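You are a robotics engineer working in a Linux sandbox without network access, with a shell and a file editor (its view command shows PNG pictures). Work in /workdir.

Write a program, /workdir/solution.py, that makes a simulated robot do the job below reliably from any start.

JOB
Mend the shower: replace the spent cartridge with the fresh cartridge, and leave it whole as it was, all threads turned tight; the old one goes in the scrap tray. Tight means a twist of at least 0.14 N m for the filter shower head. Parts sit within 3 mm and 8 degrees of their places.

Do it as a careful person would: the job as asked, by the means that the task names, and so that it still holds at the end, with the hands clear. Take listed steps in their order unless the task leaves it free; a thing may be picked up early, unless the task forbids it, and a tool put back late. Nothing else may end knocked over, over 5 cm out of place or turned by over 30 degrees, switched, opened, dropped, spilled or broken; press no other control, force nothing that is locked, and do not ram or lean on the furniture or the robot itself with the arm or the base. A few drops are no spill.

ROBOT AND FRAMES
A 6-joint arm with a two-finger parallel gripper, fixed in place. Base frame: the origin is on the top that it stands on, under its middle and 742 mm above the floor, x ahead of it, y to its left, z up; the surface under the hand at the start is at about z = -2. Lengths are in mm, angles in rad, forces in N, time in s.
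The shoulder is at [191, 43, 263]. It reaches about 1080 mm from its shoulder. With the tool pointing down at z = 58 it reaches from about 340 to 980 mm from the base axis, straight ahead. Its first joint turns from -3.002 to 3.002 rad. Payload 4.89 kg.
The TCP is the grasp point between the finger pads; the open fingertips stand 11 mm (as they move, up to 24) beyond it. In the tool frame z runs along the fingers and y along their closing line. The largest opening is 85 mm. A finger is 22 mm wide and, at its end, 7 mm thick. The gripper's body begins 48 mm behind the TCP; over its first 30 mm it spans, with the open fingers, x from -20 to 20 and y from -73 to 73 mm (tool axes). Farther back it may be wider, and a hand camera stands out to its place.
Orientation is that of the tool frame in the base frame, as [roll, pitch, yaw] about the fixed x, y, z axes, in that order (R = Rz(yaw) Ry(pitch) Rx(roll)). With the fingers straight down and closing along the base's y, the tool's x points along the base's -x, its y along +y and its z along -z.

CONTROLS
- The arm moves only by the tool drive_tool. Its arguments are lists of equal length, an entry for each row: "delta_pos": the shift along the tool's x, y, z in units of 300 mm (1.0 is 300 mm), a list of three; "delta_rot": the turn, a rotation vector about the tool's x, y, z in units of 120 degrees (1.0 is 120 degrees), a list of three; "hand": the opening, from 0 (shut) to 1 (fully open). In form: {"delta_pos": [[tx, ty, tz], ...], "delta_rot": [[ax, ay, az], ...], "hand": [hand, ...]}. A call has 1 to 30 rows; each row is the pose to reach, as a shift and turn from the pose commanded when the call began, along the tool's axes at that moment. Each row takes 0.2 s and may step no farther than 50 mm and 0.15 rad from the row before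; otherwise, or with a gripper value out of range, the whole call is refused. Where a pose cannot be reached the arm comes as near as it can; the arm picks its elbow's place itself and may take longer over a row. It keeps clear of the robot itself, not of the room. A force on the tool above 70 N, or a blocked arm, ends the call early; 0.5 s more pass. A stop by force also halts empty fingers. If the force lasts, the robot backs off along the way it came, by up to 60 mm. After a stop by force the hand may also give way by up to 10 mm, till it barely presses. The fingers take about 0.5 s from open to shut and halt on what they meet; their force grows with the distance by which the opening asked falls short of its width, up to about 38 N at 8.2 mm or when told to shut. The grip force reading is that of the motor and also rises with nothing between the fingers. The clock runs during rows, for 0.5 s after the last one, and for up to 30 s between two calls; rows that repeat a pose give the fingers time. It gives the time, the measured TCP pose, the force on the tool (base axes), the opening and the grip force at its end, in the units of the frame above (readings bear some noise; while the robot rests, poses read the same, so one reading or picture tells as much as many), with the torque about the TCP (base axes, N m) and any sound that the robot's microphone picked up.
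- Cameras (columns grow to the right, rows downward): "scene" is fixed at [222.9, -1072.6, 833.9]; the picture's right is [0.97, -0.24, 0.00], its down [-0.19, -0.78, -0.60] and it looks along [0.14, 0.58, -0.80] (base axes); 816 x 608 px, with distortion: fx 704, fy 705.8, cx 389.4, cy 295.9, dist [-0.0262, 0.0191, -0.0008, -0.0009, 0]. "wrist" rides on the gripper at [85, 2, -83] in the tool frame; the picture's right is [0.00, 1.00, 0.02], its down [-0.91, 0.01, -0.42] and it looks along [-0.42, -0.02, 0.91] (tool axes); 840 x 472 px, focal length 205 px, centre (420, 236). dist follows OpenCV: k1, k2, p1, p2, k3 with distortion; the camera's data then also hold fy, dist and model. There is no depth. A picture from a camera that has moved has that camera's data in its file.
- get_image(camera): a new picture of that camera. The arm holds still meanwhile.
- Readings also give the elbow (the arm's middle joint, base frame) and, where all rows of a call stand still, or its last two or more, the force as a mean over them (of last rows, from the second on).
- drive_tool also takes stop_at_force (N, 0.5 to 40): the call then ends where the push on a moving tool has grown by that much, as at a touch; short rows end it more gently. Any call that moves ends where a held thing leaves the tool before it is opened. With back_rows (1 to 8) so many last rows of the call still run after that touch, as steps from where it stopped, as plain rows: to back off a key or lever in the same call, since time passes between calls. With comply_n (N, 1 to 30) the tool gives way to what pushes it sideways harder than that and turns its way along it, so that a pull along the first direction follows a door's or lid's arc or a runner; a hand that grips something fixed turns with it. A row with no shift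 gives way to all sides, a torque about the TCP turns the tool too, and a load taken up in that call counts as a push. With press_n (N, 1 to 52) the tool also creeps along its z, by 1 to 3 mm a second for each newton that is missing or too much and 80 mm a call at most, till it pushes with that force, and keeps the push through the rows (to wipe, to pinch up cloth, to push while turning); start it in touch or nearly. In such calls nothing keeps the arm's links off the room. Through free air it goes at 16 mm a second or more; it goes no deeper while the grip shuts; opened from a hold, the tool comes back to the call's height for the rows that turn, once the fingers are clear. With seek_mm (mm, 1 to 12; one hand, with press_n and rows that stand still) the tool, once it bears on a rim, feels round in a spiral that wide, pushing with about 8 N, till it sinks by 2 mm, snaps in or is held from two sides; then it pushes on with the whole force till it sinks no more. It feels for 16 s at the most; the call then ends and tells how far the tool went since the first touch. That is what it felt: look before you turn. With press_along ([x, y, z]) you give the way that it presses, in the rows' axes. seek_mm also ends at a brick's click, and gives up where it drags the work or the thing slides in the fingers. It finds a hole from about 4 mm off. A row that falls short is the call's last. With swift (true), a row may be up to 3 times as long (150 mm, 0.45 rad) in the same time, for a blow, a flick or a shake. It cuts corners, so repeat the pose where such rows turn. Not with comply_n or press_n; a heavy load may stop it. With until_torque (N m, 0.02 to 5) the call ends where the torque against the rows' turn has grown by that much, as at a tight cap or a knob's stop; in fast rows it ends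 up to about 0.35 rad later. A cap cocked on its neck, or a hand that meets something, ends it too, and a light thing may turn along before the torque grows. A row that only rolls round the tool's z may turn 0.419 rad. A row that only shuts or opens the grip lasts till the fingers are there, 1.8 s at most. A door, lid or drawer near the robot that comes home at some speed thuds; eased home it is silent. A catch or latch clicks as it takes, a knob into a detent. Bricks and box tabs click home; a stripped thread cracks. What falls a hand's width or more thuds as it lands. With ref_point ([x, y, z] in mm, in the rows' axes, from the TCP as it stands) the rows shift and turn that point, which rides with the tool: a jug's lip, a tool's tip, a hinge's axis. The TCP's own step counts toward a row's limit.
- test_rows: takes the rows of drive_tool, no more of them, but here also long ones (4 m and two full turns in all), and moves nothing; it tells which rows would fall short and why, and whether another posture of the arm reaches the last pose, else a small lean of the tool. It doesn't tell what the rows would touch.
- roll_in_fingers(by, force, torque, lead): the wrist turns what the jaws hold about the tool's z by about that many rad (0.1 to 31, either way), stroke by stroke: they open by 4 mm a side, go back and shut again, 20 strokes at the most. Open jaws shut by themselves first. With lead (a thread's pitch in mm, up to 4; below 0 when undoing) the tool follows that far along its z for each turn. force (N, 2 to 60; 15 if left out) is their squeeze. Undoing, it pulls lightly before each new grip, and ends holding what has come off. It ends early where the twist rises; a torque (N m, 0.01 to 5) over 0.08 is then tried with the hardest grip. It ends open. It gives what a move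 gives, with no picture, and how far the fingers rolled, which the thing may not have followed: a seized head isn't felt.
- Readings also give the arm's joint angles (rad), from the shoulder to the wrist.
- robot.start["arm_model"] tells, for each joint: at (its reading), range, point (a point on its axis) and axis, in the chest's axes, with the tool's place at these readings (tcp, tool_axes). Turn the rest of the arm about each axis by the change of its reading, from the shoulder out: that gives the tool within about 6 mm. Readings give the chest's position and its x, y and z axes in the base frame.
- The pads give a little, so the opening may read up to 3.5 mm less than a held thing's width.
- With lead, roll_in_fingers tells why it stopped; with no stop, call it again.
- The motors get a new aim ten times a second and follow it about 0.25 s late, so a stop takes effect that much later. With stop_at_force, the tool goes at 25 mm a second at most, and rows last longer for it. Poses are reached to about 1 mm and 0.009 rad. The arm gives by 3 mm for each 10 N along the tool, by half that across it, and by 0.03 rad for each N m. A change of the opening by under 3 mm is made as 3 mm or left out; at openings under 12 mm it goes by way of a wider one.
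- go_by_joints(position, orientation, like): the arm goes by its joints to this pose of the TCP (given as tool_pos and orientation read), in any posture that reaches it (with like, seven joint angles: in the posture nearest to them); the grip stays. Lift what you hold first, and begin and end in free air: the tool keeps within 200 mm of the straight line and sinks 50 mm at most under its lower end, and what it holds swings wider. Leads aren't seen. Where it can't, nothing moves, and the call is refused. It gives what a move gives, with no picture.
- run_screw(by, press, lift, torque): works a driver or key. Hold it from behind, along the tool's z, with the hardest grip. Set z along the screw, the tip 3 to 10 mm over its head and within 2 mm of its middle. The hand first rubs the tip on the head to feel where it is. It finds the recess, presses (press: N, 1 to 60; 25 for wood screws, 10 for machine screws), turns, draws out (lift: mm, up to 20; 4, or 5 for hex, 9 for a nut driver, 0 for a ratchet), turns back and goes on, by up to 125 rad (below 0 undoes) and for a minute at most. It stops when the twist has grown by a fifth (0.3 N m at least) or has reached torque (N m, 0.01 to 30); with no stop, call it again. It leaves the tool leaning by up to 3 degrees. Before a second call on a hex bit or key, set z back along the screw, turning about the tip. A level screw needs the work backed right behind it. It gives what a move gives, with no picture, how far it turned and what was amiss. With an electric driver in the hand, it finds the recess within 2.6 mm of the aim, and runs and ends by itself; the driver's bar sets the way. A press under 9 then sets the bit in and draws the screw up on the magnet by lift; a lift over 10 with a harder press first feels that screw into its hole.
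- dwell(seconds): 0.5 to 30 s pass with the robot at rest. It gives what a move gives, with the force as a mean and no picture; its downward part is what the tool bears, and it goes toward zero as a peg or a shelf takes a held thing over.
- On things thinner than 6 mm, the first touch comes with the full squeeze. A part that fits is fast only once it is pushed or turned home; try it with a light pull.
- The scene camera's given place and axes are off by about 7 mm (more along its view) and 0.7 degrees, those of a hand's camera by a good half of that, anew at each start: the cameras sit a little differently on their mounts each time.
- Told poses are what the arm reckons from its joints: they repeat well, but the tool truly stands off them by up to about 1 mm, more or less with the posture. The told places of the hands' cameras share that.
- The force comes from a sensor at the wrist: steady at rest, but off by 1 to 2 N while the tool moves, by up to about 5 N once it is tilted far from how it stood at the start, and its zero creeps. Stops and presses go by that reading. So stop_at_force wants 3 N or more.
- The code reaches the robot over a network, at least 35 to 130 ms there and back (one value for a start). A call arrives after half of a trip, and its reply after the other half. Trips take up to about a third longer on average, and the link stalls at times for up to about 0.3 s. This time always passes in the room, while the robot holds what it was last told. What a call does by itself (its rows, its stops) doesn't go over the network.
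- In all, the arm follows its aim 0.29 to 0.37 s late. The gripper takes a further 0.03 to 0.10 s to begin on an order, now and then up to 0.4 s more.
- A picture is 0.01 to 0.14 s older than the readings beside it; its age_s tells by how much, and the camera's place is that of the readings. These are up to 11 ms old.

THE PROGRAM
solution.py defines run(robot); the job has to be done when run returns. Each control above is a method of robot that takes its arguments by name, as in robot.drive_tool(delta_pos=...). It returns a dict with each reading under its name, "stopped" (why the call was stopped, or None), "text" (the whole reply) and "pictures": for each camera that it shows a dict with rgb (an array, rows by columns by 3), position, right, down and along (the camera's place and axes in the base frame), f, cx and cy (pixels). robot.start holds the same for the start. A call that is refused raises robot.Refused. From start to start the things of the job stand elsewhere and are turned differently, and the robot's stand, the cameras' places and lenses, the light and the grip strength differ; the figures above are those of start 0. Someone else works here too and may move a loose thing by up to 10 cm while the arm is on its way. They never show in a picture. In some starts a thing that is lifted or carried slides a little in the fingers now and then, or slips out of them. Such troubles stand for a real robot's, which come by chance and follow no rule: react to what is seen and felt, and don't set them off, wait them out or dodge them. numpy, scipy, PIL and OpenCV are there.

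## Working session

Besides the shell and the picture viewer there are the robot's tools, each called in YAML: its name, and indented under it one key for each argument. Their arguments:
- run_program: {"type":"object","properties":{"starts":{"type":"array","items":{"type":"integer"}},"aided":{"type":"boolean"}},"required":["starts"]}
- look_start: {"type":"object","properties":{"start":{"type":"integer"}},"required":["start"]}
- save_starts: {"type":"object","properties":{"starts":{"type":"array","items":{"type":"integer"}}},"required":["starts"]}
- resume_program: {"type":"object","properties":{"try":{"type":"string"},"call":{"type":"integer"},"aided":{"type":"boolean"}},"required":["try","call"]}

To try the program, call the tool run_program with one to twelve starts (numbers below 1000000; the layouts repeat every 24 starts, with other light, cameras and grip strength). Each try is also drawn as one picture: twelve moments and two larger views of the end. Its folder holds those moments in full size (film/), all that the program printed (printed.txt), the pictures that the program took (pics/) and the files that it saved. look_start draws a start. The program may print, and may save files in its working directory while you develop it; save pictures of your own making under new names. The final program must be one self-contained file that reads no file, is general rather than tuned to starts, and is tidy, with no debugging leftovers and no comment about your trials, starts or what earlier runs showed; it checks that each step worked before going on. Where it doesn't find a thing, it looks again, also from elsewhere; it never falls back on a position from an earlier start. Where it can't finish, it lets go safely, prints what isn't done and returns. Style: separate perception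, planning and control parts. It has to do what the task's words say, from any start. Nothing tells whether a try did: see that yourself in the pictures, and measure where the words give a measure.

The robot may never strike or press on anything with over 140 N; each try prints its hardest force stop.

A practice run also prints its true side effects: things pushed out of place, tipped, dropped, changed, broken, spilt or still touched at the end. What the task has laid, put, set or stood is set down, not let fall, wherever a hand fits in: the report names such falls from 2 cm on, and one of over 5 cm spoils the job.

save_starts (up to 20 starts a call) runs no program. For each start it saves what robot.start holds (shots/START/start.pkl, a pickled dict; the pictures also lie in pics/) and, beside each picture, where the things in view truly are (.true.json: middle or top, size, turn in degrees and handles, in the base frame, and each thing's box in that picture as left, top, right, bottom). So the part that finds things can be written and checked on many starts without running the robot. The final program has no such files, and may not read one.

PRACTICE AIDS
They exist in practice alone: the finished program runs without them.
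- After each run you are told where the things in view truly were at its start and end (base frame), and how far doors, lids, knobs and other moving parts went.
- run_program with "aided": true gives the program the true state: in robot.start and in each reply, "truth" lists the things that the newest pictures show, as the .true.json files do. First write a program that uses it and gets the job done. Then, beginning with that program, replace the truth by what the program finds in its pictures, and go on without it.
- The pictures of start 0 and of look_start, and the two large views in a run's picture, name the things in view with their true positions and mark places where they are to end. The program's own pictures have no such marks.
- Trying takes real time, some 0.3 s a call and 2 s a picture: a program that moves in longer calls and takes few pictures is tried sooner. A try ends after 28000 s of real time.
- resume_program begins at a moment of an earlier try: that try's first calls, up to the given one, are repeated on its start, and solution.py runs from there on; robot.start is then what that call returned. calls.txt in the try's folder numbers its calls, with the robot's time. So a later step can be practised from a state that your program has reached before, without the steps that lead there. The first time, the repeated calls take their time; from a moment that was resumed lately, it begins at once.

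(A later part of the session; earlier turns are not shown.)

```bash
cd /workdir && cat src/00_head.py src/05_const.py src/40_scene.py
```

```text
"""Replace the filter cartridge of a clamped hand shower.

The head is unscrewed and stood on the mat, the sieve cap is put beside it, the spent cartridge
is laid in the scrap tray and the fresh one goes into the handle; then cap and head go back on.

Lengths are in mm, angles in rad, forces in N. The file has four parts: geometry, perception,
planning and control, followed by the job's steps.
"""
from collections import Counter
from contextlib import suppress
from copy import copy
from dataclasses import dataclass, replace
from itertools import combinations, product

import cv2
import numpy as np
from scipy import ndimage
from scipy.optimize import least_squares
from scipy.sparse import coo_matrix
from scipy.sparse.csgraph import connected_components
from scipy.spatial.distance import cdist
from scipy.spatial.transform import Rotation

UP = np.array([0.0, 0.0, 1.0])


class Trouble(Exception):
    """A step could not be done."""


class Setback(Trouble):
    """A step could not be done, and the one before it has to be checked again."""


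# The kit at its usual size; the size at hand is measured on the head. Levels are above the mat.
MAT_WIDTH = 316.0
MAT_THICKNESS = 8.0
PLATE_LEVEL = 12.0
CLAMP_LEVEL = 55.0
CLAMP_SPAN = np.array([43.0, 25.0])
MOUTH_LEVEL = 109.0
CLEAR_LEVEL = 148.0
TRAY_FLOOR_LEVEL = 4.0
TRAY_RIM_LEVEL = 30.0
CLUTTER_LEVEL = 33.0
LEAFLET_WIDTH = 420.0
LEAFLET_HEIGHT = 265.0
SURVEY_LEVEL = 330.0
CLOSE_LEVEL = 262.0
CARRY_LEVEL = 270.0

# The head's thread: how far it may have to be undone, and how far past its start it comes free.
THREAD_PITCH = 3.0
LEAST_UNDOING = 9.0
MOST_UNDOING = 32.0
THREAD_LEAD_IN = np.radians(20)
MOST_ASKEW = np.radians(5.5)
MOST_RESTARTS = 3
TIGHT_TWIST = 0.14
HOME_TWIST = 0.33

# Ranges of log(R/G), log(B/G) and log(G), each less that of the mat, which takes out the light.
# A second entry gives the paler look of the colour in glare.
PALETTE = {
    "white": [[(0.08, 0.2), (-0.12, 0.04), (0.05, 1.2)], [(-0.06, 0.2), (-0.1, 0.18), (0.52, 1.2)]],
    "blue": [[(-1.0, -0.17), (0.11, 0.6), (-0.6, 0.9)]],
    "teal": [[(-0.6, -0.15), (-0.1, 0.25), (-0.3, 0.8)]],
    "orange": [[(0.4, 0.8), (-1.2, -0.13), (-0.6, 0.7)], [(0.22, 0.5), (-0.5, -0.13), (0.32, 0.8)]],
    "mesh": [[(0.0, 0.24), (-0.16, 0.08), (-0.7, 0.9)]],
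    "brown": [[(0.3, 0.75), (-0.9, -0.1), (-1.2, 0.25)]],
    "red": [[(0.47, 3.0), (-4.0, 0.5), (-2.0, 0.8)]],
}

# How well a part's edges and colours have to fit: where it is expected, elsewhere, and to end a search.
FAIR_SUPPORT = 0.7
GOOD_SUPPORT = 0.9
SURE_SUPPORT = 1.08

MOST_MISHAPS = 7
NUDGE_REACH = 100.0
FULL_OPENING = 85.0
CAMERA_PLACE = np.array([82.0, 0.0, -80.0])
LAYING_TILTS = np.radians([82, 77, 70])
EASY_REACH = 560.0
# Beyond this angle of the first joint the arm may meet the pole of its stand.
POLE_ANGLE = -1.83
# The elbow is kept this far from straight, and every joint this far from its ends.
LEAST_BEND = 0.23
JOINT_MARGIN = 0.11
# Bent farther than this, elbow and wrist may bring the hand against the robot.
EASY_BENDS = np.array([2.4, 2.1])


def level_grid(centre, reach, cell):
    steps = np.arange(-reach, reach + cell / 2, cell)
    return centre + np.stack(np.meshgrid(steps, steps, [0.0]), axis=-1)[:, :, 0]


def mat_level(views, mat_tone, rough):
    """The mat's top, from the height at which its outline agrees between the pictures."""
    outlines = []
    for view in views:
        mat = grow(shrink(like_mat(view.tone, mat_tone), 2), 2)
        outline = mat & ~shrink(mat, 1)
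        pixels = pixels_of(outline & ~grow(view.hidden > 0, 4))
        pixels = pixels[np.abs(rough.depth_of(view.on_level(pixels, rough.centre[2]))) < 45]
        outlines.append((pixels[::3], cv2.distanceTransform((~outline).astype(np.uint8), cv2.DIST_L2, 5)))

    def disagreement(z):
        points = np.vstack([view.on_level(pixels, z) for view, (pixels, _) in zip(views, outlines)])
        return sum(np.minimum(sample(distance, view.project(points)), 2.0).sum()
                   for view, (_, distance) in zip(views, outlines))

    return min(rough.centre[2] + np.arange(-70.0, 71.0), key=disagreement) + MAT_THICKNESS / 2


def count_votes(views, masks, points):
    """For each point, in how many pictures it lies in the mask, and in how many it shows at all."""
    votes, shown = np.zeros(points.shape[:-1]), np.zeros(points.shape[:-1])
    for view, mask in zip(views, masks):
        pixels = view.project(points)
        seen = view.unhidden(pixels)
        votes += seen * sample(mask.astype(np.float32), pixels)
        shown += seen
    return votes, shown


class Bench:
    """The mat, the low things on it, the clamp's plate, the scrap tray and the leaflet."""

    CELL = 4.0

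    def __init__(self, views, points, rough):
        tones = [found[2] for found in map(find_tray_on_mat, views) if found]
        if not tones:
            raise Trouble("the mat with the scrap tray is not seen")
        self.tone = np.median(tones, axis=0)
        self.level = mat_level(views, self.tone, rough)
        self.grid = level_grid(at_height(rough.centre, self.level), 720, self.CELL)
        votes, shown = count_votes(views, [like_mat(view.tone, self.tone) for view in views], self.grid)
        mat = blobs(grow(shrink((votes >= 2) & (votes > 0.6 * shown), 3), 3), 4000)
        if not mat:
            raise Trouble("the mat's outline is not seen")
        self.mat = Rectangle.around(self.grid[mat[0]])
        clutter = grow(shrink((votes < 1.7) & (self.mat.depth_of(self.grid) > 8), 1), 1)
        self._room = (ndimage.distance_transform_edt(~clutter) * self.CELL).astype(np.float32)
        self.plate = self.find_plate(views)
        self.tray = self.find_tray(views)
        self.leaflet = self._find_leaflet(points)

    def find_plate(self, views):
        grid = level_grid(self.mat.centre + PLATE_LEVEL * UP, 400, 2.0)
        votes, shown = count_votes(views, [view.colour("teal", self.tone) for view in views], grid)
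        teal = (votes > 1.4) & (votes > 0.3 * shown) & (self.mat.depth_of(grid) > -10)
        for blob in blobs(grow(shrink(teal, 1), 5), 1000):
            plate = Rectangle.around(grid[blob & teal])
            if 125 < plate.length < 165 and 90 < plate.width < 122:
                return plate
        raise Trouble("the clamp's plate is not seen")

    def find_tray(self, views):
        """The scrap tray's rim, from what is red both at its level and at the tray's floor."""
        floor = level_grid(self.mat.centre + TRAY_FLOOR_LEVEL * UP, self.mat.length / 2 + 100, 2.0)
        rim = floor + (TRAY_RIM_LEVEL - TRAY_FLOOR_LEVEL) * UP
        red = self.mat.depth_of(floor) > -60
        for level in (floor, rim):
            votes, shown = count_votes(views, [view.colour("red", self.tone) for view in views], level)
            red &= (votes > 1.4) & (votes > 0.6 * shown)
        for blob in blobs(grow(shrink(red, 2), 2), 2000):
            tray = Rectangle.around(rim[blob])
            if 125 < tray.length < 195 and 108 < tray.width < 170:
                return tray
        raise Trouble("the scrap tray is not seen")

    def _find_leaflet(self, points):
        """A frame on the mat's edge before the leaflet's middle, with y toward it."""
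        best = []
        for yaw in (self.mat.yaw, self.mat.yaw + np.pi):
            edge = upright(self.mat.centre, yaw) @ upright([0.0, self.mat.width / 2, 0.0])
            x, y, z = edge.inverse().apply(points).T
            on_sheet = x[(z > 20) & (z < LEAFLET_HEIGHT) & (np.abs(y - 30 - z / 2) < 40) & (np.abs(x) < 400)]
            if len(on_sheet) > max(len(best), 10):
                best, leaflet = on_sheet, edge @ upright([np.percentile(on_sheet, [2, 98]).mean(), 0.0, 0.0])
        if not len(best):
            raise Trouble("the leaflet is not seen")
        return leaflet

    def _unlike_tray(self, view):
        """How much each pixel differs in hue from the tray's floor in the same picture, from 0 to 1."""
        floor = view.project(self.grid[self.tray.depth_of(self.grid) > 10])
        floor = floor[view.unhidden(floor)]
        if len(floor) < 300:
            return 1.0
        off = view.tone - np.median(sample(view.tone, floor), axis=0)
        return np.clip((np.hypot(np.minimum(off[..., 0], 0), off[..., 1]) - 0.08) / 0.06, 0, 1)

    def marked(self, view, colour):
        """How much each pixel looks like a part's colour.

        The head's shiny face is known by the white round it, and brown has to differ from the tray's hue.
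        """
        if colour not in view.marks:
            mask = view.colour("white" if colour == "face" else colour, self.tone)
            if colour == "face":
                _, gaps, stats, _ = cv2.connectedComponentsWithStats((mask < 0.5).astype(np.uint8), connectivity=4)
                mask = np.maximum(mask, stats[gaps, cv2.CC_STAT_AREA] < 8000)
            if colour == "brown":
                mask = mask * self._unlike_tray(view)
            view.marks[colour] = mask
        return view.marks[colour]

    def tray_has_moved(self, view):
        """Whether the tray's colour shows beside the place where it was last seen."""
        depth = self.tray.depth_of(self.grid)
        foot = self.grid[(depth < -6) & (depth > -NUDGE_REACH) & (self.mat.depth_of(self.grid) > 0)]
        red = [sample(view.colour("red", self.tone), view.project(foot + level * UP)) > 0.8
               for level in (0.0, TRAY_RIM_LEVEL)]
        return np.all(red, axis=0).sum() * self.CELL ** 2 > 800

    def is_bare(self, spot, radius, view):
        """Whether nothing but mat shows round a spot."""
        votes, shown = count_votes([view], [like_mat(view.tone, self.tone)], self.grid[apart(self.grid, spot) < radius])
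        return votes.sum() >= 0.9 * shown.sum()

    def room(self, points):
        """How far the points are from the nearest thing that was seen on the mat."""
        to_clutter = sample(self._room, (np.asarray(points) - self.grid[0, 0])[..., :2] / self.CELL)
        return np.min([to_clutter, -self.plate.depth_of(points), -self.tray.depth_of(points)], axis=0)

    def ground(self, points):
        """The points, brought to the level of the table, mat or plate under them."""
        z = (self.level - MAT_THICKNESS * (self.mat.depth_of(points) < 0)
             + PLATE_LEVEL * (self.plate.depth_of(points) > 0) + TRAY_FLOOR_LEVEL * (self.tray.depth_of(points) > 0))
        return np.concatenate([points[..., :2], np.asarray(z)[..., None]], axis=-1)


def middle_of(shape, pose):
    return upright(pose.apply(shape.height / 2 * UP), yaw_of(pose.R[:, 1]) - np.pi / 2)


class Scene:
    """The bench, the size of the kit, and where the handle and each loose part were last seen."""

    def __init__(self, bench, head_views):
        self.bench = bench
        self.scale = 1.0
        head = self._find_mounted_head(head_views)
        self.scale = head.scale
        self.handle = at_height(head.pose.p, bench.level)
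        self.parts = {HEAD: head.pose}

    def _find_mounted_head(self, views):
        """The head over the middle of the plate, at any yaw and size; the likeliest guesses are fitted first."""
        ground = at_height(self.bench.plate.centre, self.bench.level + 2)
        guesses = [Sighting(upright(ground + scale * SEAT_LEVELS[HEAD] * UP, yaw), scale)
                   for scale in (0.98, 1.04) for yaw in np.radians(np.arange(0, 360, 15))]
        guesses.sort(key=lambda guess: -sum(self.likeness(view, HEAD, guess) for view in views))
        head = None
        for tried, guess in enumerate(guesses):
            head = best_of([head, fit_edges(HEAD, guess, views, [3, 3, 4, 0, 0, 0.2, 0.03], reaches=(7, 5, 3, 2, 1.5))])
            if tried > 6 and head.support > 0.8:
                break
        if head.support < 0.55:
            raise Trouble("the head is not seen on the handle")
        return head

    def find_handle(self, views):
        """Measure the handle anew in the middle of the plate; what sits on it goes along."""
        if HEAD in self.parts and self.on_handle(self.parts[HEAD]):
            self.parts[HEAD] = self._find_mounted_head(views).pose
            self.handle = at_height(self.parts[HEAD].p, self.bench.level)
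            return
        guess = Sighting(upright(at_height(self.bench.plate.centre, self.bench.level)), self.scale)
        seen = fit_edges(HANDLE, guess, views, [3, 3, 1.5, 0, 0, 0, 0], reaches=(6, 4, 3, 2, 1.5))
        if seen.support < 0.4:
            raise Trouble("the handle is not seen in the clamp")
        seated = [shape for shape, pose in self.parts.items() if self.on_handle(pose)]
        self.handle = at_height(seen.pose.p, self.bench.level)
        self.parts.update({shape: self.seat(shape) for shape in seated})

    def handle_has_moved(self, views):
        """Whether the handle's edges are missing from where they were last seen."""
        guess = Sighting(upright(self.handle), self.scale)
        return fit_edges(HANDLE, guess, views, [1, 1, 1, 0, 0, 0, 0], reaches=(2.5, 2, 1.5)).support < 0.55

    def stack_has_changed(self, views):
        """Whether the topmost part on the handle, or else the bare handle, is missing from its last place."""
        for shape in (CAP, FRESH):
            if shape in self.parts and self.on_handle(self.parts[shape]):
                seen = self.confirm(shape, self.parts[shape], views, doubt=2.0)
                return seen is None or apart(seen.pose.p, self.handle) > 2.0
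        return self.handle_has_moved(views)

    def over_handle(self, level, yaw=0.0):
        return upright(self.handle + self.scale * level * UP, yaw)

    def seat(self, shape):
        return self.over_handle(SEAT_LEVELS[shape])

    def on_handle(self, pose):
        return apart(pose.p, self.handle) < 6 and pose.tilt < 0.3 and pose.p[2] > self.bench.level + 30

    def in_tray(self, shape):
        return self.bench.tray.depth_of(self.skin(shape, self.parts[shape])).min() > -2

    def skin(self, shape, pose):
        return pose.apply(self.scale * shape.skin[::5])

    def likeness(self, view, shape, seen):
        """How well the colours in a picture fit a sighting of the shape, and end where it ends."""
        eye = seen.pose.inverse().apply(view.camera.p) / seen.scale

        def share(points, colour):
            pixels = view.project(seen.pose.apply(seen.scale * points))
            pixels = pixels[view.unhidden(pixels)] if len(pixels) else pixels
            return sample(self.bench.marked(view, colour), pixels).mean() if len(pixels) > 3 else 0.5

        *lesser, main = (share(shape.front(eye, colour), colour) for colour in shape.marks)
        return main * (0.4 + 0.6 * np.prod(lesser)) - 0.6 * share(shape.halo(eye), shape.marks[-1])

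    def _measure(self, shape, guess, views, doubt=4.0, reaches=(4, 3, 2, 1.5)):
        """Fit a part at rest, and rate it by its edges and its colours. If the guess is plumb, it stays so.

        A cartridge's foot does not count where the handle or a stand may hide it.
        """
        if shape in (FRESH, SPENT) and self.on_handle(guess):
            shape = shape.sunk_by((self.over_handle(MOUTH_LEVEL + 2).p[2] - guess.p[2]) / self.scale)
        elif shape is FRESH and guess.tilt < 0.01 and self.bench.room(guess.p[None])[0] < 1:
            shape = shape.sunk_by(CLUTTER_LEVEL)
        askew = abs(guess.axis[2]) < 0.9999
        slack = doubt * np.array([1, 1, 0.4 + 0.6 * askew, 0.04 * askew, 0.04 * askew, 0.05 * (not shape.round), 0])
        frame = guess @ upright(shape.height / 2 * UP)
        seen = fit_edges(shape, Sighting(guess, self.scale), views, slack, frame, reaches)
        colours = np.mean([self.likeness(view, shape, seen) for view in views])
        return replace(seen, support=(seen.support + 0.5 * max(colours, 0)) * (colours > 0.15 or seen.support > 0.75))

    def confirm(self, shape, guess, views, doubt=4.0):
        """The sighting of a part at or close to a guessed pose, or None."""
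        seen = self._measure(shape, guess, views, doubt)
        return seen if seen.support > FAIR_SUPPORT else None

    def mask_head(self, view):
        """The view without the head, which hides other things and mirrors their colours."""
        if HEAD in self.parts:
            view.hide(self.skin(HEAD, self.parts[HEAD]))
        return view

    def _unexplained(self, view, shape):
        """Masks of a shape's colours, without the handle and the other parts."""
        others = [(other, pose) for other, pose in self.parts.items() if other is not shape and not self.on_handle(pose)]
        known = np.any([view.cover(self.skin(*thing)) for thing in [(HANDLE, upright(self.handle))] + others], axis=0)
        return {colour: self.bench.marked(view, colour) * ~known for colour in shape.marks}

    def search(self, shape, views, centre, reach):
        """The best sighting of a part that sits on the handle, or stands or lies within reach of centre; or None."""
        bench = self.bench
        spots = bench.ground(level_grid(centre, reach, 6.0).reshape(-1, 3))
        spots = spots[(bench.mat.depth_of(spots) > -250) & (bench.leaflet.inverse().apply(spots)[:, 1] < 45)]
        cells = [spots + z * UP for z in np.arange(5, shape.height + 30, 6)]
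        if shape is not HEAD:
            views = [self.mask_head(view) for view in views]
        masks = [self._unexplained(view, shape) for view in views]
        seeds = likely_places(views, [mask[shape.marks[-1]] for mask in masks], np.vstack(cells), shape.width)
        guesses = guess_poses(shape, self.scale, views, masks, seeds, bench.ground, plumb=True)
        standing = best_of(self._measure(shape, pose, views) for pose in guesses + self._seats(shape))
        if standing.support > SURE_SUPPORT:
            return standing
        guesses = guess_poses(shape, self.scale, views, masks, seeds, bench.ground, plumb=False)
        lying = self._polish(shape, guesses, views)
        if abs(lying.pose.axis[2]) > 0.99:
            righting = turn_onto(lying.pose.axis, np.sign(lying.pose.axis[2]) * UP)
            lying = self._measure(shape, lying.pose.turned(righting, middle_of(shape, lying.pose).p), views)
        seen = lying if lying.support > standing.support + 0.1 else standing
        return seen if seen.support > GOOD_SUPPORT else None

    def _seats(self, shape):
        if shape.round:
            return [self.seat(shape)]
        return [self.over_handle(SEAT_LEVELS[shape] + 6, yaw) for yaw in np.arange(0, 2 * np.pi, 0.26)]

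    def _polish(self, shape, guesses, views):
        """The best fit from the guesses, and from random jolts to the best so far."""
        reaches = (6, 4, 3, 2, 1.5)
        best = best_of(self._measure(shape, pose, views, reaches=reaches) for pose in guesses)
        for jolt in np.random.default_rng(0).normal(0, [3, 3, 4, 0.12, 0.12, 0.12], (30, 6)):
            pose = best.pose.turned(turn(jolt[3:]), middle_of(shape, best.pose).p).shifted(jolt[:3])
            best = best_of([best, self._measure(shape, pose, views, reaches=reaches)])
        return best

    def find(self, shape, views, expected):
        """A part's pose, where it is expected or as far off as it may have rolled or been moved; or None."""
        rolls = np.arange(-52, 53, 4) if shape.round and abs(expected.axis[2]) < 0.2 else [0.0]
        seen = best_of(self.confirm(shape, expected.shifted(by * np.cross(expected.axis, UP)), views) for by in rolls)
        if seen is None or seen.support < GOOD_SUPPORT:
            seen = best_of([seen, self.search(shape, views, middle_of(shape, expected).p, 1.6 * NUDGE_REACH)])
        return seen and seen.pose

    def in_hand(self, shape, hold, view):
        """How a part sits in the fingers now, if it sat at hold before: it may have slid down or swung."""
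        part = view.tool @ hold
        closing = view.tool.R[:, 1]
        frame = Pose(view.tool.apply(12 * UP), turn(rotvec_of(
            np.column_stack([np.cross(closing, part.axis), closing, part.axis]))))
        kept = fit_edges(shape, Sighting(part, self.scale), [view],
                         [0.5, 0.3, 0.5, 0.005, 0.005, 0.05 * (not shape.round), 0.01], frame, (2, 1.5))
        slack = [0.3, 0.3, 4, 0.005 if shape.round else 0.03, 0.15, 0.05 * (not shape.round), 0.005]

        def best_slip(slides, swings):
            guesses = (part.shifted(-slide * part.axis).turned(turn(swing * closing), frame.p)
                       for slide, swing in product(slides, swings))
            return best_of(fit_edges(shape, Sighting(guess, self.scale), [view], slack, frame, (5, 3, 2, 1.5))
                           for guess in guesses)

        slid = best_slip(np.arange(0, min(24, shape.height), 4), [0.0] if shape is CAP else 0.07 * np.arange(-2, 3))
        if max(kept.support, slid.support) < 0.66:
            swung = best_slip([-3.0, 3.0, 9.0], 0.1 * np.arange(-12, 13))
            slid = swung if swung.support > slid.support + 0.08 else slid
        if slid.support > np.clip(0.55, kept.support + 0.08, kept.support + 0.2):
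            return view.tool.inverse() @ slid.pose
        return hold
```

```bash
cd /workdir && cat src/55_plan.py; awk 'length>120{print FILENAME": "FNR}' src/*.py
```

```text
@dataclass(frozen=True)
class Grip:
    """How a part is held: at which level on it, how far beyond the TCP, with which openings, from how many sides."""
    level: float
    depth: float
    width: float
    spare: float
    squeeze: float
    sides: int = 24

    def tool_on(self, part, scale, side, lean):
        return part @ Pose(scale * self.level * UP, pointing_down(side, lean)) @ upright(-self.depth * UP)


# The first grip of each part is the usual one; the others get at it where it lies awkwardly.
CARTRIDGE_GRIPS = [Grip(level, 16.0, 22.4, spare, 22.0) for level, spare in ((74, 20), (74, 9), (42, 9), (12, 9))]
GRIPS = {FRESH: CARTRIDGE_GRIPS, SPENT: CARTRIDGE_GRIPS,
         CAP: [Grip(6.5, 19.5, 23.5, 18.0, 3.0), Grip(6.5, 19.5, 23.5, 8.0, 3.0)],
         HEAD: [Grip(82.2, 5.0, 67.5, 20.0, 67.0, sides=2), Grip(28.0, 10.0, 36.8, 14.0, 36.0),
                Grip(12.0, 12.0, 36.8, 10.0, 36.0)]}


@dataclass(frozen=True)
class Load:
    """A part in the fingers; hold is its pose in the tool frame."""
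    shape: Shape
    grip: Grip
    hold: Pose

    @staticmethod
    def taken(shape, grip, part, tool):
        """The load that a part becomes when the fingers shut on it and centre it."""
        seen = tool.inverse() @ part
        contact = seen.apply(grip.level * UP)
        hold = seen.turned(turn_onto(seen.axis, unit(seen.axis * [1, 0, 1])), contact).shifted(-contact * [0, 1, 0])
        if shape.round:
            hold = Pose(hold.p, turn([0.0, np.arctan2(hold.axis[0], hold.axis[2]), 0.0]))
        return Load(shape, grip, hold)

    def tool_for(self, part):
        return part @ self.hold.inverse()

    def resting(self, place, scale, yaw, tilt):
        """The part's pose when set down with a level closing line; it is higher if the fingers touch first."""
        pose = self.shape.resting(place, scale, yaw, np.copysign(tilt, self.lean), np.pi / 2 - yaw_of(self.hold.R[1]))
        return pose.raised(max(0.0, place[2] + 1.5 - lowest_tip(self.tool_for(pose), self.grip.width * scale)))

    @property
    def lean(self):
        """The tool's lean, as in pointing_down, when the part is upright."""
        return float(np.arctan2(-self.hold.axis[0], -self.hold.axis[2]))

    @property
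    def fit_to_seat(self):
        return self.grip.level == GRIPS[self.shape][0].level and abs(self.lean) < 0.36


def lowest_tip(tool, opening):
    tips = [(x, y, finger_reach(opening)) for x in (-11, 11) for y in (-opening / 2 - 7, opening / 2 + 7)]
    return tool.apply(tips)[:, 2].min()


def hand_points(opening):
    """Points on the fingers, the gripper's body and its fittings, in the tool frame."""
    tip, inner = finger_reach(opening), opening / 2
    layers = [((-11, 0, 11), (inner, inner + 7), tip), ((-11, 11), (inner + 12,), tip - 18),
              ((-16, 16), (inner, inner + 26), tip - 38), ((-20, 20), (0, 25, 50, 52 + inner / 2), -48),
              ((-40, 0, 40), (0, 35), -78), ((-70, -50), (0, 22), -80), ((68, 85, 102), (0, 27), -70),
              ((115,), (0, 27), -95), ((-70, -45, 0, 45), (0, 45), -130)]
    return np.array([(x, side * y, z) for xs, ys, z in layers for x in xs for y in ys for side in (-1, 1)])


def fouls_hand(points, opening):
    """Whether any of these points in the tool frame lies in the way of the fingers or the gripper's body."""
    x, y, z = np.abs(points[:, 0]), np.abs(points[:, 1]), points[:, 2]
    fingers = (x < 13) & (y > opening / 2 + 1) & (z < finger_reach(opening))
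    return np.any(fingers | (z < np.where(x < 24, -44, -64)))


def sameness(tool, other):
    """How alike two gripping poses are: one half for the same closing line, the other for the same turn about it."""
    _, closing, pointing = np.sum(tool.R * other.R, axis=0)
    if apart(tool.apply(16 * UP), other.apply(16 * UP)) > 12 or abs(closing) < 0.98:
        return 0.0
    return 1.0 if min(closing, pointing) > 0.93 else 0.5


class Planner:
    """Chooses grips, places and ways that the arm reaches and that keep clear of the scene."""

    YAWS = np.radians(np.arange(0, 360, 15))

    def __init__(self, kinematics, scene):
        self.kinematics, self.scene, self.bench = kinematics, scene, scene.bench

    def open_for(self, grip):
        return min(FULL_OPENING, grip.width * self.scene.scale + grip.spare)

    def tops(self, points, margin, stray=0.0, without=None):
        """The height of what stands under each point, grown by margin; tall things may be off by stray.

        Behind the leaflet there may be the top that the robot stands on.
        """
        scene, bench = self.scene, self.bench
        along, beyond, _ = bench.leaflet.inverse().apply(points).T
        to_handle = apart(points, scene.handle) - margin - stray
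        plate_depth, tray_depth = bench.plate.depth_of(points), bench.tray.depth_of(points)
        in_clamp = upright(scene.handle, bench.plate.yaw).inverse().apply(points)[:, :2]
        by_clamp = np.linalg.norm(np.maximum(np.abs(in_clamp) - CLAMP_SPAN + 8, 0), axis=1) < 8 + margin + stray
        by_leaflet = (np.abs(along) < LEAFLET_WIDTH / 2 + 40 + margin) & (beyond < 300)
        by_clutter = (bench.room(points) < margin + 3) & (np.maximum(plate_depth, tray_depth) < -margin - 9)
        things = [(by_clutter, CLUTTER_LEVEL),
                  (np.abs(tray_depth - 3) < 6 + margin, TRAY_RIM_LEVEL),
                  (plate_depth > -margin, PLATE_LEVEL - 1.5),
                  (by_clamp, CLAMP_LEVEL),
                  (to_handle < 19, MOUTH_LEVEL * scene.scale),
                  (beyond > 100 - margin, CLUTTER_LEVEL - bench.level),
                  (by_leaflet & (beyond > 15 - margin), np.minimum(2 * (beyond + margin - 15), LEAFLET_HEIGHT))]
        tops = bench.ground(points)[:, 2]
        for covered, level in things:
            tops = np.where(covered, np.maximum(tops, bench.level + level + margin), tops)
        for shape, pose in scene.parts.items():
            if shape is not without:
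                skin = scene.skin(shape, pose)
                near = cdist(points[:, :2], skin[:, :2]) < 5 + max(margin, 0.0) + stray
                tops = np.maximum(tops, np.where(near, skin[:, 2] + margin, -np.inf).max(axis=1))
        return tops

    def _points(self, tool, joints, opening, load=None):
        points = [tool.apply(hand_points(opening)), self.kinematics.underside(joints)]
        return np.vstack(points + ([self.scene.skin(load.shape, tool @ load.hold)] if load else []))

    def safe_height(self, tool, opening, load=None):
        """The TCP's lowest height over this place at which all is well clear, should things have been moved."""
        points = self._points(tool, self.kinematics.solve(tool)[0], opening, load)
        tops = np.maximum(self.tops(points, 20.0, NUDGE_REACH), self.bench.level + CLUTTER_LEVEL + 10)
        return tool.p[2] + (tops - points[:, 2]).max()

    def route(self, start, goal, opening, load):
        """The corners of a way up, across and down."""
        z = max(start.p[2], goal.p[2])
        for _ in range(2):
            corners = [pose.raised(z - pose.p[2]) for pose in (start, goal)]
            way = corners[:1] + self.kinematics.path(*corners, 25.0)
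            z = max(z, *(self.safe_height(pose, opening, load) for pose in way))
        return [pose.raised(z - pose.p[2]) for pose in (start, goal)] + [goal]

    def _best(self, options, wrist, without=None, clearance=1.0):
        """Of (cost, tool pose, grip, result), the result whose pose is in reach, clear and least crowded; or None."""
        best, least = None, np.inf
        for cost, tool, grip, result in sorted(options, key=lambda option: option[0]):
            if cost >= least:
                break
            joints, reached = self.kinematics.solve(tool)
            points = self._points(tool, joints, self.open_for(grip))
            if not reached or np.any(points[:, 2] < self.tops(points, clearance, without=without)):
                continue
            cost += abs(joints[-1] - wrist) + 300 * np.maximum(np.abs(joints[[2, 4]]) - EASY_BENDS, 0).sum()
            cost += sum(weight * np.sum(points[:, 2] < self.tops(points, margin, without=without))
                        for margin, weight in ((1.0, 20), (6.0, 1), (15.0, 1), (30.0, 1)))
            if cost < least and self.kinematics.reaches(tool.raised(self.bench.level + CARRY_LEVEL - tool.p[2])):
                best, least = result, cost
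        return best

    def viewpoints(self, shape, part, wrist):
        """Two poses over a part from which the camera sees it from different sides."""
        middle = middle_of(shape, part).p
        high = at_height(middle, self.bench.level + CARRY_LEVEL + 10)
        easy = self.kinematics.easy_yaw(high)
        high = self.kinematics.within_reach(Pose(high, pointing_down(easy))).p
        place = at_height(high, self.scene.skin(shape, part)[:, 2].max() + 40)
        rolls = np.arange(-2.7, 2.8, 0.45)
        poses = [Pose(place, pointing_down(easy - roll)) for roll in rolls]
        lifts = np.maximum([self.safe_height(pose, FULL_OPENING) - place[2] for pose in poses], 0)
        sights = [np.linspace(middle, pose.apply(CAMERA_PLACE), 12)[2:] for pose in poses]
        hidden = [np.sum(sight[:, 2] < self.tops(sight, 6.0, without=shape)) for sight in sights]
        costs = lifts / 20 + 3 * np.array(hidden) + 0.5 * np.abs(rolls - wrist)
        i = int(np.argmin(costs[:-3] + costs[3:]))
        pair = sorted((i, i + 3), key=lambda j: abs(rolls[j] - wrist))
        return [poses[j].raised(lifts[i:i + 4].max()) for j in pair]

    def lookouts(self, near):
        """Places from over which the camera covers the mat and the table before it, the nearest first."""
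        mat, frontward = self.bench.mat, -self.bench.leaflet.R[:, 1]
        places = [mat.centre + along * heading(mat.yaw) + across * frontward
                  for across in (0, 240) for along in (-360, -120, 120, 360)]
        return [near] + sorted(places, key=lambda place: apart(place, near))

    def grip(self, shape, wrist, misfit, failed):
        """The grip and the tool's pose to take a part, unlike the poses that failed; or None.

        misfit(load) tells how badly a hold suits what comes next. Where the margins round the low
        things leave no room, a tight way is taken and left to the sense of touch.
        """
        scene, part = self.scene, self.scene.parts[shape]
        skin = scene.skin(shape, part)
        floor = scene.over_handle(MOUTH_LEVEL + 2).p[2] if scene.on_handle(part) else -np.inf
        floor = max(floor, skin[:, 2].min(), self.bench.ground(middle_of(shape, part).p)[2]) + 2
        options = []
        for (rank, grip), lean in product(enumerate(GRIPS[shape]), np.radians(9.25) * np.arange(-19, 20)):
            for side in np.linspace(0, 2 * np.pi, grip.sides, endpoint=False):
                tool = grip.tool_on(part, scene.scale, side, lean)
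                tilt, slope = np.pi - tool.tilt, abs(tool.R[2, 1])
                short = max(0.0, floor - min(lowest_tip(tool, width) for width in (grip.width, self.open_for(grip))))
                if (tilt < 1.03 and slope < 0.55 and short < 3 + grip.width / 5
                        and not fouls_hand(tool.inverse().apply(skin), self.open_for(grip))):
                    tool = tool.raised(short)
                    cost = misfit(Load.taken(shape, grip, part, tool)) + 60 * rank + 10 * tilt + 100 * slope
                    cost += 300 * sum(sameness(tool, pose) for pose in failed)
                    options.append((cost, tool, grip, (grip, tool)))
        return self._best(options, wrist, shape) or self._best(options, wrist, shape, clearance=-6.0)

    def in_the_way(self, shape):
        """The loose part that stands nearest to this one, if it may keep the hand off; or None."""
        scene = self.scene
        gaps = {other: cdist(scene.skin(other, pose)[:, :2], scene.skin(shape, scene.parts[shape])[:, :2]).min()
                for other, pose in scene.parts.items()
                if other not in (shape, SPENT) and not scene.on_handle(pose)}
        return min((other for other in gaps if gaps[other] < 0.7 * other.height + 5), key=gaps.get, default=None)

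    def parking(self, load, wrist, shunned):
        """A pose for the load on bare mat with room all round: upright, or lying if the hold allows no more."""
        scene, bench = self.scene, self.bench
        spots = bench.ground(bench.grid[::4, ::4].reshape(-1, 3))
        spots = spots[(bench.mat.depth_of(spots) > 35) & (bench.room(spots) > 35)]
        spots = spots[np.abs(apart(spots, self.kinematics.base) - 615) < 275]
        others = [scene.handle, bench.tray.centre] + [middle_of(*item).p for item in scene.parts.items()] + shunned
        radius = apart(spots, self.kinematics.base)
        to_others = cdist(spots[:, :2], np.array(others)[:, :2]).min(axis=1)
        merit = (2 * np.minimum(bench.room(spots), 60) + np.minimum(to_others, 140)
                 + 0.5 * np.minimum(bench.mat.depth_of(spots), 80) - 0.15 * apart(spots, scene.handle)
                 + 0.5 * np.minimum(-bench.leaflet.inverse().apply(spots)[:, 1], 130)
                 - 0.5 * np.abs(radius - np.clip(radius, 420, 810)))
        tilts = (0.0, 0.45, np.pi / 2, np.pi) if load.shape is CAP else (0.0, np.pi / 2)
        for tilt, i in product(tilts, np.argsort(-merit)[:240:5]):
            if abs(abs(load.lean) - tilt) < 1.2:
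                poses = [load.resting(spots[i], scene.scale, yaw, tilt) for yaw in self.YAWS]
                pose = self._best([(self._awkwardness(load.shape, pose), load.tool_for(pose), load.grip, pose)
                                   for pose in poses], wrist)
                if pose is not None:
                    return pose
        raise Trouble(f"there is no room to put the {load.shape.name} down")

    def _awkwardness(self, shape, pose):
        """A cost for leaving a part so that it cannot be stood up, or not be taken from both of its sides."""
        if abs(pose.axis[2]) < 0.5:
            grip = GRIPS[shape][0]
            tool = Pose(pose.apply(grip.level * UP) + 4 * UP, pointing_down(yaw_of(-pose.axis), -0.93))
            return 0.0 if self._best([(0.0, tool @ upright(-grip.depth * UP), grip, True)], 0.0) else np.inf
        if shape.round:
            return 0.0
        return 20.0 * abs(abs(wrap(pose.yaw - self.kinematics.easy_yaw(pose.p + 100 * UP), np.pi)) - 0.75)

    def unwieldiness(self, load, yaw):
        """A cost for a hold that leaves the wrist little room to screw the load on from this yaw."""
        if not load.fit_to_seat:
            return 100.0
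        if load.shape.round:
            return 0.0
        joints, reached = self.kinematics.solve(load.tool_for(upright(self.scene.seat(load.shape).p, yaw)))
        return 20.0 * (joints[-1] > 1.5) if reached else 100.0

    def onto_handle(self, load, yaws, wrist):
        """The load's seated pose, at the one of these yaws that suits the hand best; or None."""
        seats = [upright(self.scene.seat(load.shape).p, yaw) for yaw in yaws]
        return self._best([(0.0, load.tool_for(seat), load.grip, seat) for seat in seats if load.fit_to_seat], wrist)

    def _in_tray(self, load, tilt, wrist):
        tray, scene = self.bench.tray, self.scene
        middle = self.bench.ground(tray.centre)
        options = []
        for inward, footward, yaw in product((0, 15, 30), (0, 10) if tilt else (0,), tray.yaw + self.YAWS):
            pose = load.resting(middle - inward * self.kinematics.outward(middle), scene.scale, yaw, tilt)
            pose = pose.shifted(-footward * at_height(pose.axis, 0.0))
            gap = tray.depth_of(scene.skin(load.shape, pose)).min()
            if gap > 14:
                options.append((30.0 - min(gap, 30.0), load.tool_for(pose), load.grip, pose))
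        return self._best(options, wrist)

    def into_tray(self, load, wrist):
        """A pose for the load in the tray: lying, with its gripped end just off the floor, else standing."""
        for tilt in (*LAYING_TILTS, 0.0):
            pose = self._in_tray(load, tilt, wrist)
            if pose is not None:
                return pose
        raise Trouble("the hand cannot get into the scrap tray")

    def laying_leans(self, shape):
        """The leans of those holds in which a part can be laid in the tray."""
        grip, leans = GRIPS[shape][0], np.radians([37, 46, -46, 55, -55, 83, -83])
        holds = [grip.tool_on(upright(np.zeros(3)), self.scene.scale, np.pi, lean).inverse() for lean in leans]
        return [lean for lean, hold in zip(leans, holds)
                if self._in_tray(Load(shape, grip, hold), LAYING_TILTS[0], 0.0)]


src/30_shapes.py: 119
src/40_scene.py: 257
```

```bash
cd /workdir && cat src/10_geom.py src/20_view.py src/25_calib.py
```

```text
# ======================================================================================
# Geometry
# ======================================================================================

def wrap(angle, period=2 * np.pi):
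    return (angle + period / 2) % period - period / 2


def unit(v):
    v = np.asarray(v, float)
    return v / np.maximum(np.linalg.norm(v, axis=-1, keepdims=True), 1e-9)


def heading(yaw):
    return np.array([np.cos(yaw), np.sin(yaw), 0.0])


def yaw_of(v):
    return float(np.arctan2(v[1], v[0]))


def at_height(point, z):
    return np.array([point[0], point[1], z], float)


def apart(a, b):
    """The level distance between points."""
    return np.linalg.norm((np.asarray(a) - b)[..., :2], axis=-1)


def turn(rotvec):
    return Rotation.from_rotvec(rotvec).as_matrix()


def rotvec_of(matrix):
    return Rotation.from_matrix(matrix).as_rotvec()


def turn_onto(a, b):
    """The smallest rotation that takes direction a to direction b."""
    axis = np.cross(a, b)
    return turn(unit(axis) * np.arctan2(np.linalg.norm(axis), np.dot(a, b)))


def pointing_down(yaw, lean=0.0):
    """Tool axes with the camera's side toward yaw; lean swings the fingers away from that side."""
    x = heading(yaw)
    return np.column_stack([x, np.cross(-UP, x), -UP]) @ turn([0.0, -lean, 0.0])


@dataclass(frozen=True)
class Pose:
    p: np.ndarray
    R: np.ndarray

    def __matmul__(self, other):
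        return Pose(self.p + self.R @ other.p, self.R @ other.R)

    def inverse(self):
        return Pose(-self.R.T @ self.p, self.R.T)

    def apply(self, points):
        return np.asarray(points, float) @ self.R.T + self.p

    def shifted(self, by):
        return Pose(self.p + by, self.R)

    def raised(self, by):
        return self.shifted(by * UP)

    def turned(self, rotation, about):
        return Pose(about + rotation @ (self.p - about), rotation @ self.R)

    @property
    def axis(self):
        return self.R[:, 2]

    @property
    def yaw(self):
        return yaw_of(self.R[:, 0])

    @property
    def tilt(self):
        return float(np.arccos(np.clip(self.R[2, 2], -1, 1)))


def upright(point, yaw=0.0):
    return Pose(np.asarray(point, float), turn(yaw * UP))


def finger_reach(opening):
    """How far the fingertips stand beyond the TCP."""
    return float(np.interp(opening, [0, 22, 45, 68, 85], [24.0, 23.8, 21.8, 17.0, 11.0]))


# ======================================================================================
# Perception
# ======================================================================================

class View:
    """A picture with its camera. tone holds log(R/G), log(B/G) and log(G) for each pixel."""

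    def __init__(self, picture, tool=None):
        self.rgb = np.asarray(picture["rgb"])
        axes = np.column_stack([picture["right"], picture["down"], picture["along"]])
        self.told = Pose(np.array(picture["position"], float), turn(rotvec_of(axes)))
        self.camera = self.told
        self.tool = tool
        self.focal = np.array([picture["f"], picture.get("fy", picture["f"])], float)
        self.centre = np.array([picture["cx"], picture["cy"]], float) - 0.5
        self.radial = np.asarray(picture.get("dist", [0.0, 0.0]), float)[:2]
        self.smooth = cv2.GaussianBlur(self.rgb.astype(np.float32), (0, 0), 0.7)
        self.hidden = np.zeros(self.rgb.shape[:2], np.uint8)
        self.marks = {}
        log = np.log(self.smooth + 8)
        self.tone = np.dstack([log[..., 0] - log[..., 1], log[..., 2] - log[..., 1], log[..., 1]])

    def _bulge(self, xy):
        r2 = np.sum(xy * xy, axis=-1, keepdims=True)
        return 1 + self.radial[0] * r2 + self.radial[1] * r2 * r2

    def project(self, points):
        local = (np.asarray(points, float) - self.camera.p) @ self.camera.R
        xy = local[..., :2] / np.maximum(local[..., 2:], 1e-3)
        return xy * self._bulge(xy) * self.focal + self.centre

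    def local_rays(self, pixels):
        seen = (np.asarray(pixels, float) - self.centre) / self.focal
        xy = seen
        for _ in range(4):
            xy = seen / self._bulge(xy)
        return unit(np.concatenate([xy, np.ones_like(xy[..., :1])], axis=-1))

    def rays(self, pixels):
        return self.local_rays(pixels) @ self.camera.R.T

    def on_level(self, pixels, z):
        rays = self.rays(pixels)
        return self.camera.p + rays * (z - self.camera.p[2]) / np.minimum(rays[..., 2:], -1e-3)

    def shows(self, pixels, margin=2):
        size = np.array(self.rgb.shape[1::-1])
        return np.all((pixels >= margin) & (pixels <= size - 1 - margin), axis=-1)

    def unhidden(self, pixels):
        """Which pixels lie in the picture and are not masked."""
        return self.shows(pixels) & (sample(self.hidden, pixels) == 0)

    def mount(self, correction, opening):
        """Apply the wrist camera's calibration and mask the gripper at this opening."""
        self.camera = self.told @ correction
        self.hidden[:] = 0
        tip, inner = finger_reach(opening), opening / 2
        for side in (-1, 1):
            pad = [(x, y, z) for x in (-12, 12) for y in (inner - 0.5, inner + 13) for z in (tip, tip - 40)]
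            links = [(x, y, z) for x in (-20, 20) for y, z in
                     ((inner, tip - 38), (inner + 26, tip - 38), (80, -55), (80, -90), (0, -90), (0, -48))]
            for corners in (pad, links):
                self.hide(self.tool.apply(np.array(corners) * [1, side, 1]))
        return self

    def cover(self, points):
        """The pixels that the points span."""
        hull = cv2.convexHull(np.clip(self.project(points), -1e4, 1e4).astype(np.int32))
        return cv2.fillConvexPoly(np.zeros_like(self.hidden), hull, 1) > 0

    def hide(self, points):
        self.hidden[self.cover(points)] = 255
        self.marks.clear()

    def colour(self, name, mat_tone):
        """How much each pixel looks like a colour of the palette, from 0 to 1."""
        low, high = np.moveaxis(np.float32(PALETTE[name]), -1, 0)
        tone = (self.tone - mat_tone.astype(np.float32))[:, :, None]
        outside = np.maximum(np.maximum(low - tone, tone - high), 0) / np.float32([0.05, 0.05, 0.2])
        mask = np.exp(-np.sum(outside ** 2, axis=-1).min(axis=-1)) * (self.hidden == 0)
        mask[[0, -1]] = mask[:, [0, -1]] = 0
        return mask


def sample(image, pixels):
    """Bilinear samples of an image at an array of pixels of any shape."""
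    flat = np.clip(pixels, -1e4, 1e4).astype(np.float32).reshape(-1, 2)
    padded = np.resize(flat, (-(-len(flat) // 512), 512, 2))
    values = cv2.remap(image, padded, None, cv2.INTER_LINEAR, borderMode=cv2.BORDER_REPLICATE)
    values = values.reshape((-1,) + image.shape[2:])[:len(flat)]
    return values.reshape(pixels.shape[:-1] + image.shape[2:])


def grow(mask, pixels):
    kernel = cv2.getStructuringElement(cv2.MORPH_ELLIPSE, (2 * pixels + 1,) * 2)
    return cv2.dilate(mask.astype(np.uint8), kernel) > 0


def shrink(mask, pixels):
    return ~grow(~mask, pixels)


def blobs(mask, least_area):
    """The mask's connected parts, largest first."""
    _, labels, stats, _ = cv2.connectedComponentsWithStats(mask.astype(np.uint8), connectivity=4)
    areas = stats[1:, cv2.CC_STAT_AREA]
    return [labels == i + 1 for i in np.argsort(-areas) if areas[i] >= least_area]


def pixels_of(mask):
    return np.argwhere(mask)[:, ::-1].astype(float)


@dataclass(frozen=True)
class Rectangle:
    centre: np.ndarray
    length: float
    width: float
    yaw: float

    @staticmethod
    def around(points):
        centre, (a, b), degrees = cv2.minAreaRect(points[:, :2].astype(np.float32))
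        yaw = np.radians(degrees) + (np.pi / 2 if a < b else 0.0)
        return Rectangle(at_height(centre, points[0, 2]), max(a, b), min(a, b), yaw)

    def depth_of(self, points):
        """How far points lie inside the outline; below zero outside."""
        local = np.abs((np.asarray(points) - self.centre) @ turn(self.yaw * UP))
        return np.minimum(self.length / 2 - local[..., 0], self.width / 2 - local[..., 1])


def like_mat(tone, mat_tone):
    d = tone - mat_tone
    return (np.abs(d[..., 0]) < 0.1) & (np.abs(d[..., 1]) < 0.12) & (d[..., 2] > -0.7) & (d[..., 2] < 0.4)


def find_tray_on_mat(view):
    """Masks of the red tray and of the dull mat around it, and the mat's tone; or None."""
    tone = cv2.GaussianBlur(view.tone, (0, 0), 1.0)
    best = None
    for redness in np.arange(0.25, 0.9, 0.1):
        for blob in blobs(tone[..., 0] > redness, 500)[:25]:
            around = tone[grow(blob, 10) & ~grow(blob, 4)]
            mat_tone = np.median(around, axis=0)
            contrast = np.median(tone[blob][:, 0]) - mat_tone[0]
            hull = cv2.contourArea(cv2.convexHull(pixels_of(blob).astype(np.int32)))
            score = like_mat(around, mat_tone).mean() * min(1.0, blob.sum() / max(hull, 1.0))
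            if abs(mat_tone[0]) < 0.25 and contrast > 0.45 and score > 0.55:
                score *= blob.sum() ** 0.3 * min(contrast, 0.7)
                if best is None or score > best[0]:
                    best = (score, blob, mat_tone)
    if best is None:
        return None
    _, tray, mat_tone = best
    for _ in range(2):
        parts = blobs(grow(shrink(like_mat(tone, mat_tone), 3), 3), 1500)
        parts = [part for part in parts if (part & grow(tray, 12)).any()]
        if not parts:
            return None
        mat = np.any(parts, axis=0)
        mat_tone = np.median(tone[mat], axis=0)
    return tray, mat, mat_tone


def guess_mat(view):
    """The mat's rough place from one picture, its distance judged by its usual width; or None."""
    found = find_tray_on_mat(view)
    if found is None:
        return None
    pixels = pixels_of(found[0] | found[1])[::7]
    eye = view.camera.p[2]
    drop = 1000 * MAT_WIDTH / Rectangle.around(view.on_level(pixels, eye - 1000)).width
    mat = Rectangle.around(view.on_level(pixels, eye - drop))
    tray = Rectangle.around(view.on_level(pixels_of(found[0]), eye - drop))
    return mat if 100 < tray.width < 200 and mat.length > 1.5 * mat.width else None


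def match_features(views):
    """Points seen in several pictures, as arrays of track number, view number and pixel."""
    sift = cv2.SIFT_create(nfeatures=1500, contrastThreshold=0.015, enable_precise_upscale=True)
    pixels, descriptors = [], []
    for view in views:
        grey = cv2.cvtColor(view.rgb, cv2.COLOR_RGB2GRAY)
        grey = cv2.convertScaleAbs(grey, alpha=230 / np.percentile(grey, 98))
        keys, described = sift.detectAndCompute(grey, None)
        pixels.append(np.array([key.pt for key in keys]))
        descriptors.append(unit(np.sqrt(described)).astype(np.float32))
    first = np.cumsum([0] + [len(p) for p in pixels])
    rays = [view.rays(p).astype(np.float32) for view, p in zip(views, pixels)]
    links = []
    for i, j in combinations(range(len(views)), 2):
        baseline = views[j].camera.p - views[i].camera.p
        span = np.linalg.norm(baseline)
        if span < 40:
            continue
        off_plane = np.abs(unit(np.cross(rays[i], baseline)).astype(np.float32) @ rays[j].T)
        likeness = np.where(off_plane < 0.025 + 12 / span, descriptors[i] @ descriptors[j].T, 0)
        own, partner = np.arange(len(likeness)), likeness.argmax(axis=1)
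        second, best = np.partition(likeness, -2, axis=1)[:, -2:].T
        good = (likeness.argmax(axis=0)[partner] == own) & (best > 0.9) & (1 - best < 0.6 * (1 - second))
        links.append(np.column_stack([first[i] + own[good], first[j] + partner[good]]))
    links = np.vstack(links)
    graph = coo_matrix((np.ones(len(links)), links.T), shape=(first[-1],) * 2)
    tracks = connected_components(graph, directed=False)[1]
    return tracks, np.repeat(np.arange(len(views)), np.diff(first)), np.vstack(pixels)


def calibrate(views):
    """The correction to the wrist camera's told pose that makes the pictures agree.

    Also returns the places of the points that were matched between them.
    """
    tracks, owners, pixels = match_features(views)
    told_p = np.array([view.told.p for view in views])[owners]
    told_R = np.array([view.told.R for view in views])[owners]
    local = views[0].local_rays(pixels)

    def intersect(x, keep):
        track = np.unique(tracks[keep], return_inverse=True)[1]
        eyes = told_p[keep] + told_R[keep] @ x[:3]
        rays = np.einsum("nij,nj->ni", told_R[keep], local[keep] @ turn(x[3:] / 300).T)
        across = np.eye(3) - rays[:, :, None] * rays[:, None, :]
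        normal, target = np.zeros((track.max() + 1, 3, 3)), np.zeros((track.max() + 1, 3, 1))
        np.add.at(normal, track, across)
        np.add.at(target, track, across @ eyes[:, :, None])
        points = np.linalg.solve(normal + 1e-9 * np.eye(3), target)[..., 0]
        return points, (unit(points[track] - eyes) - rays) * views[0].focal[0]

    x, keep = np.zeros(6), np.ones(len(tracks), bool)
    for tolerance in (8.0, 2.0, 1.0, 0.7):
        keep &= np.bincount(tracks, keep)[tracks] >= 3
        if keep.sum() >= 100:
            keep[keep] = np.linalg.norm(intersect(x, keep)[1], axis=1) < tolerance
            keep &= np.bincount(tracks, keep)[tracks] >= 3
        if keep.sum() < 100:
            raise Trouble("too few points are seen to calibrate the wrist camera")
        x = least_squares(lambda x: np.r_[intersect(x, keep)[1].ravel(), 0.1 * x], x,
                          loss="soft_l1", f_scale=0.3, max_nfev=12).x
    return Pose(x[:3], turn(x[3:] / 300)), intersect(x, keep)[0]
```

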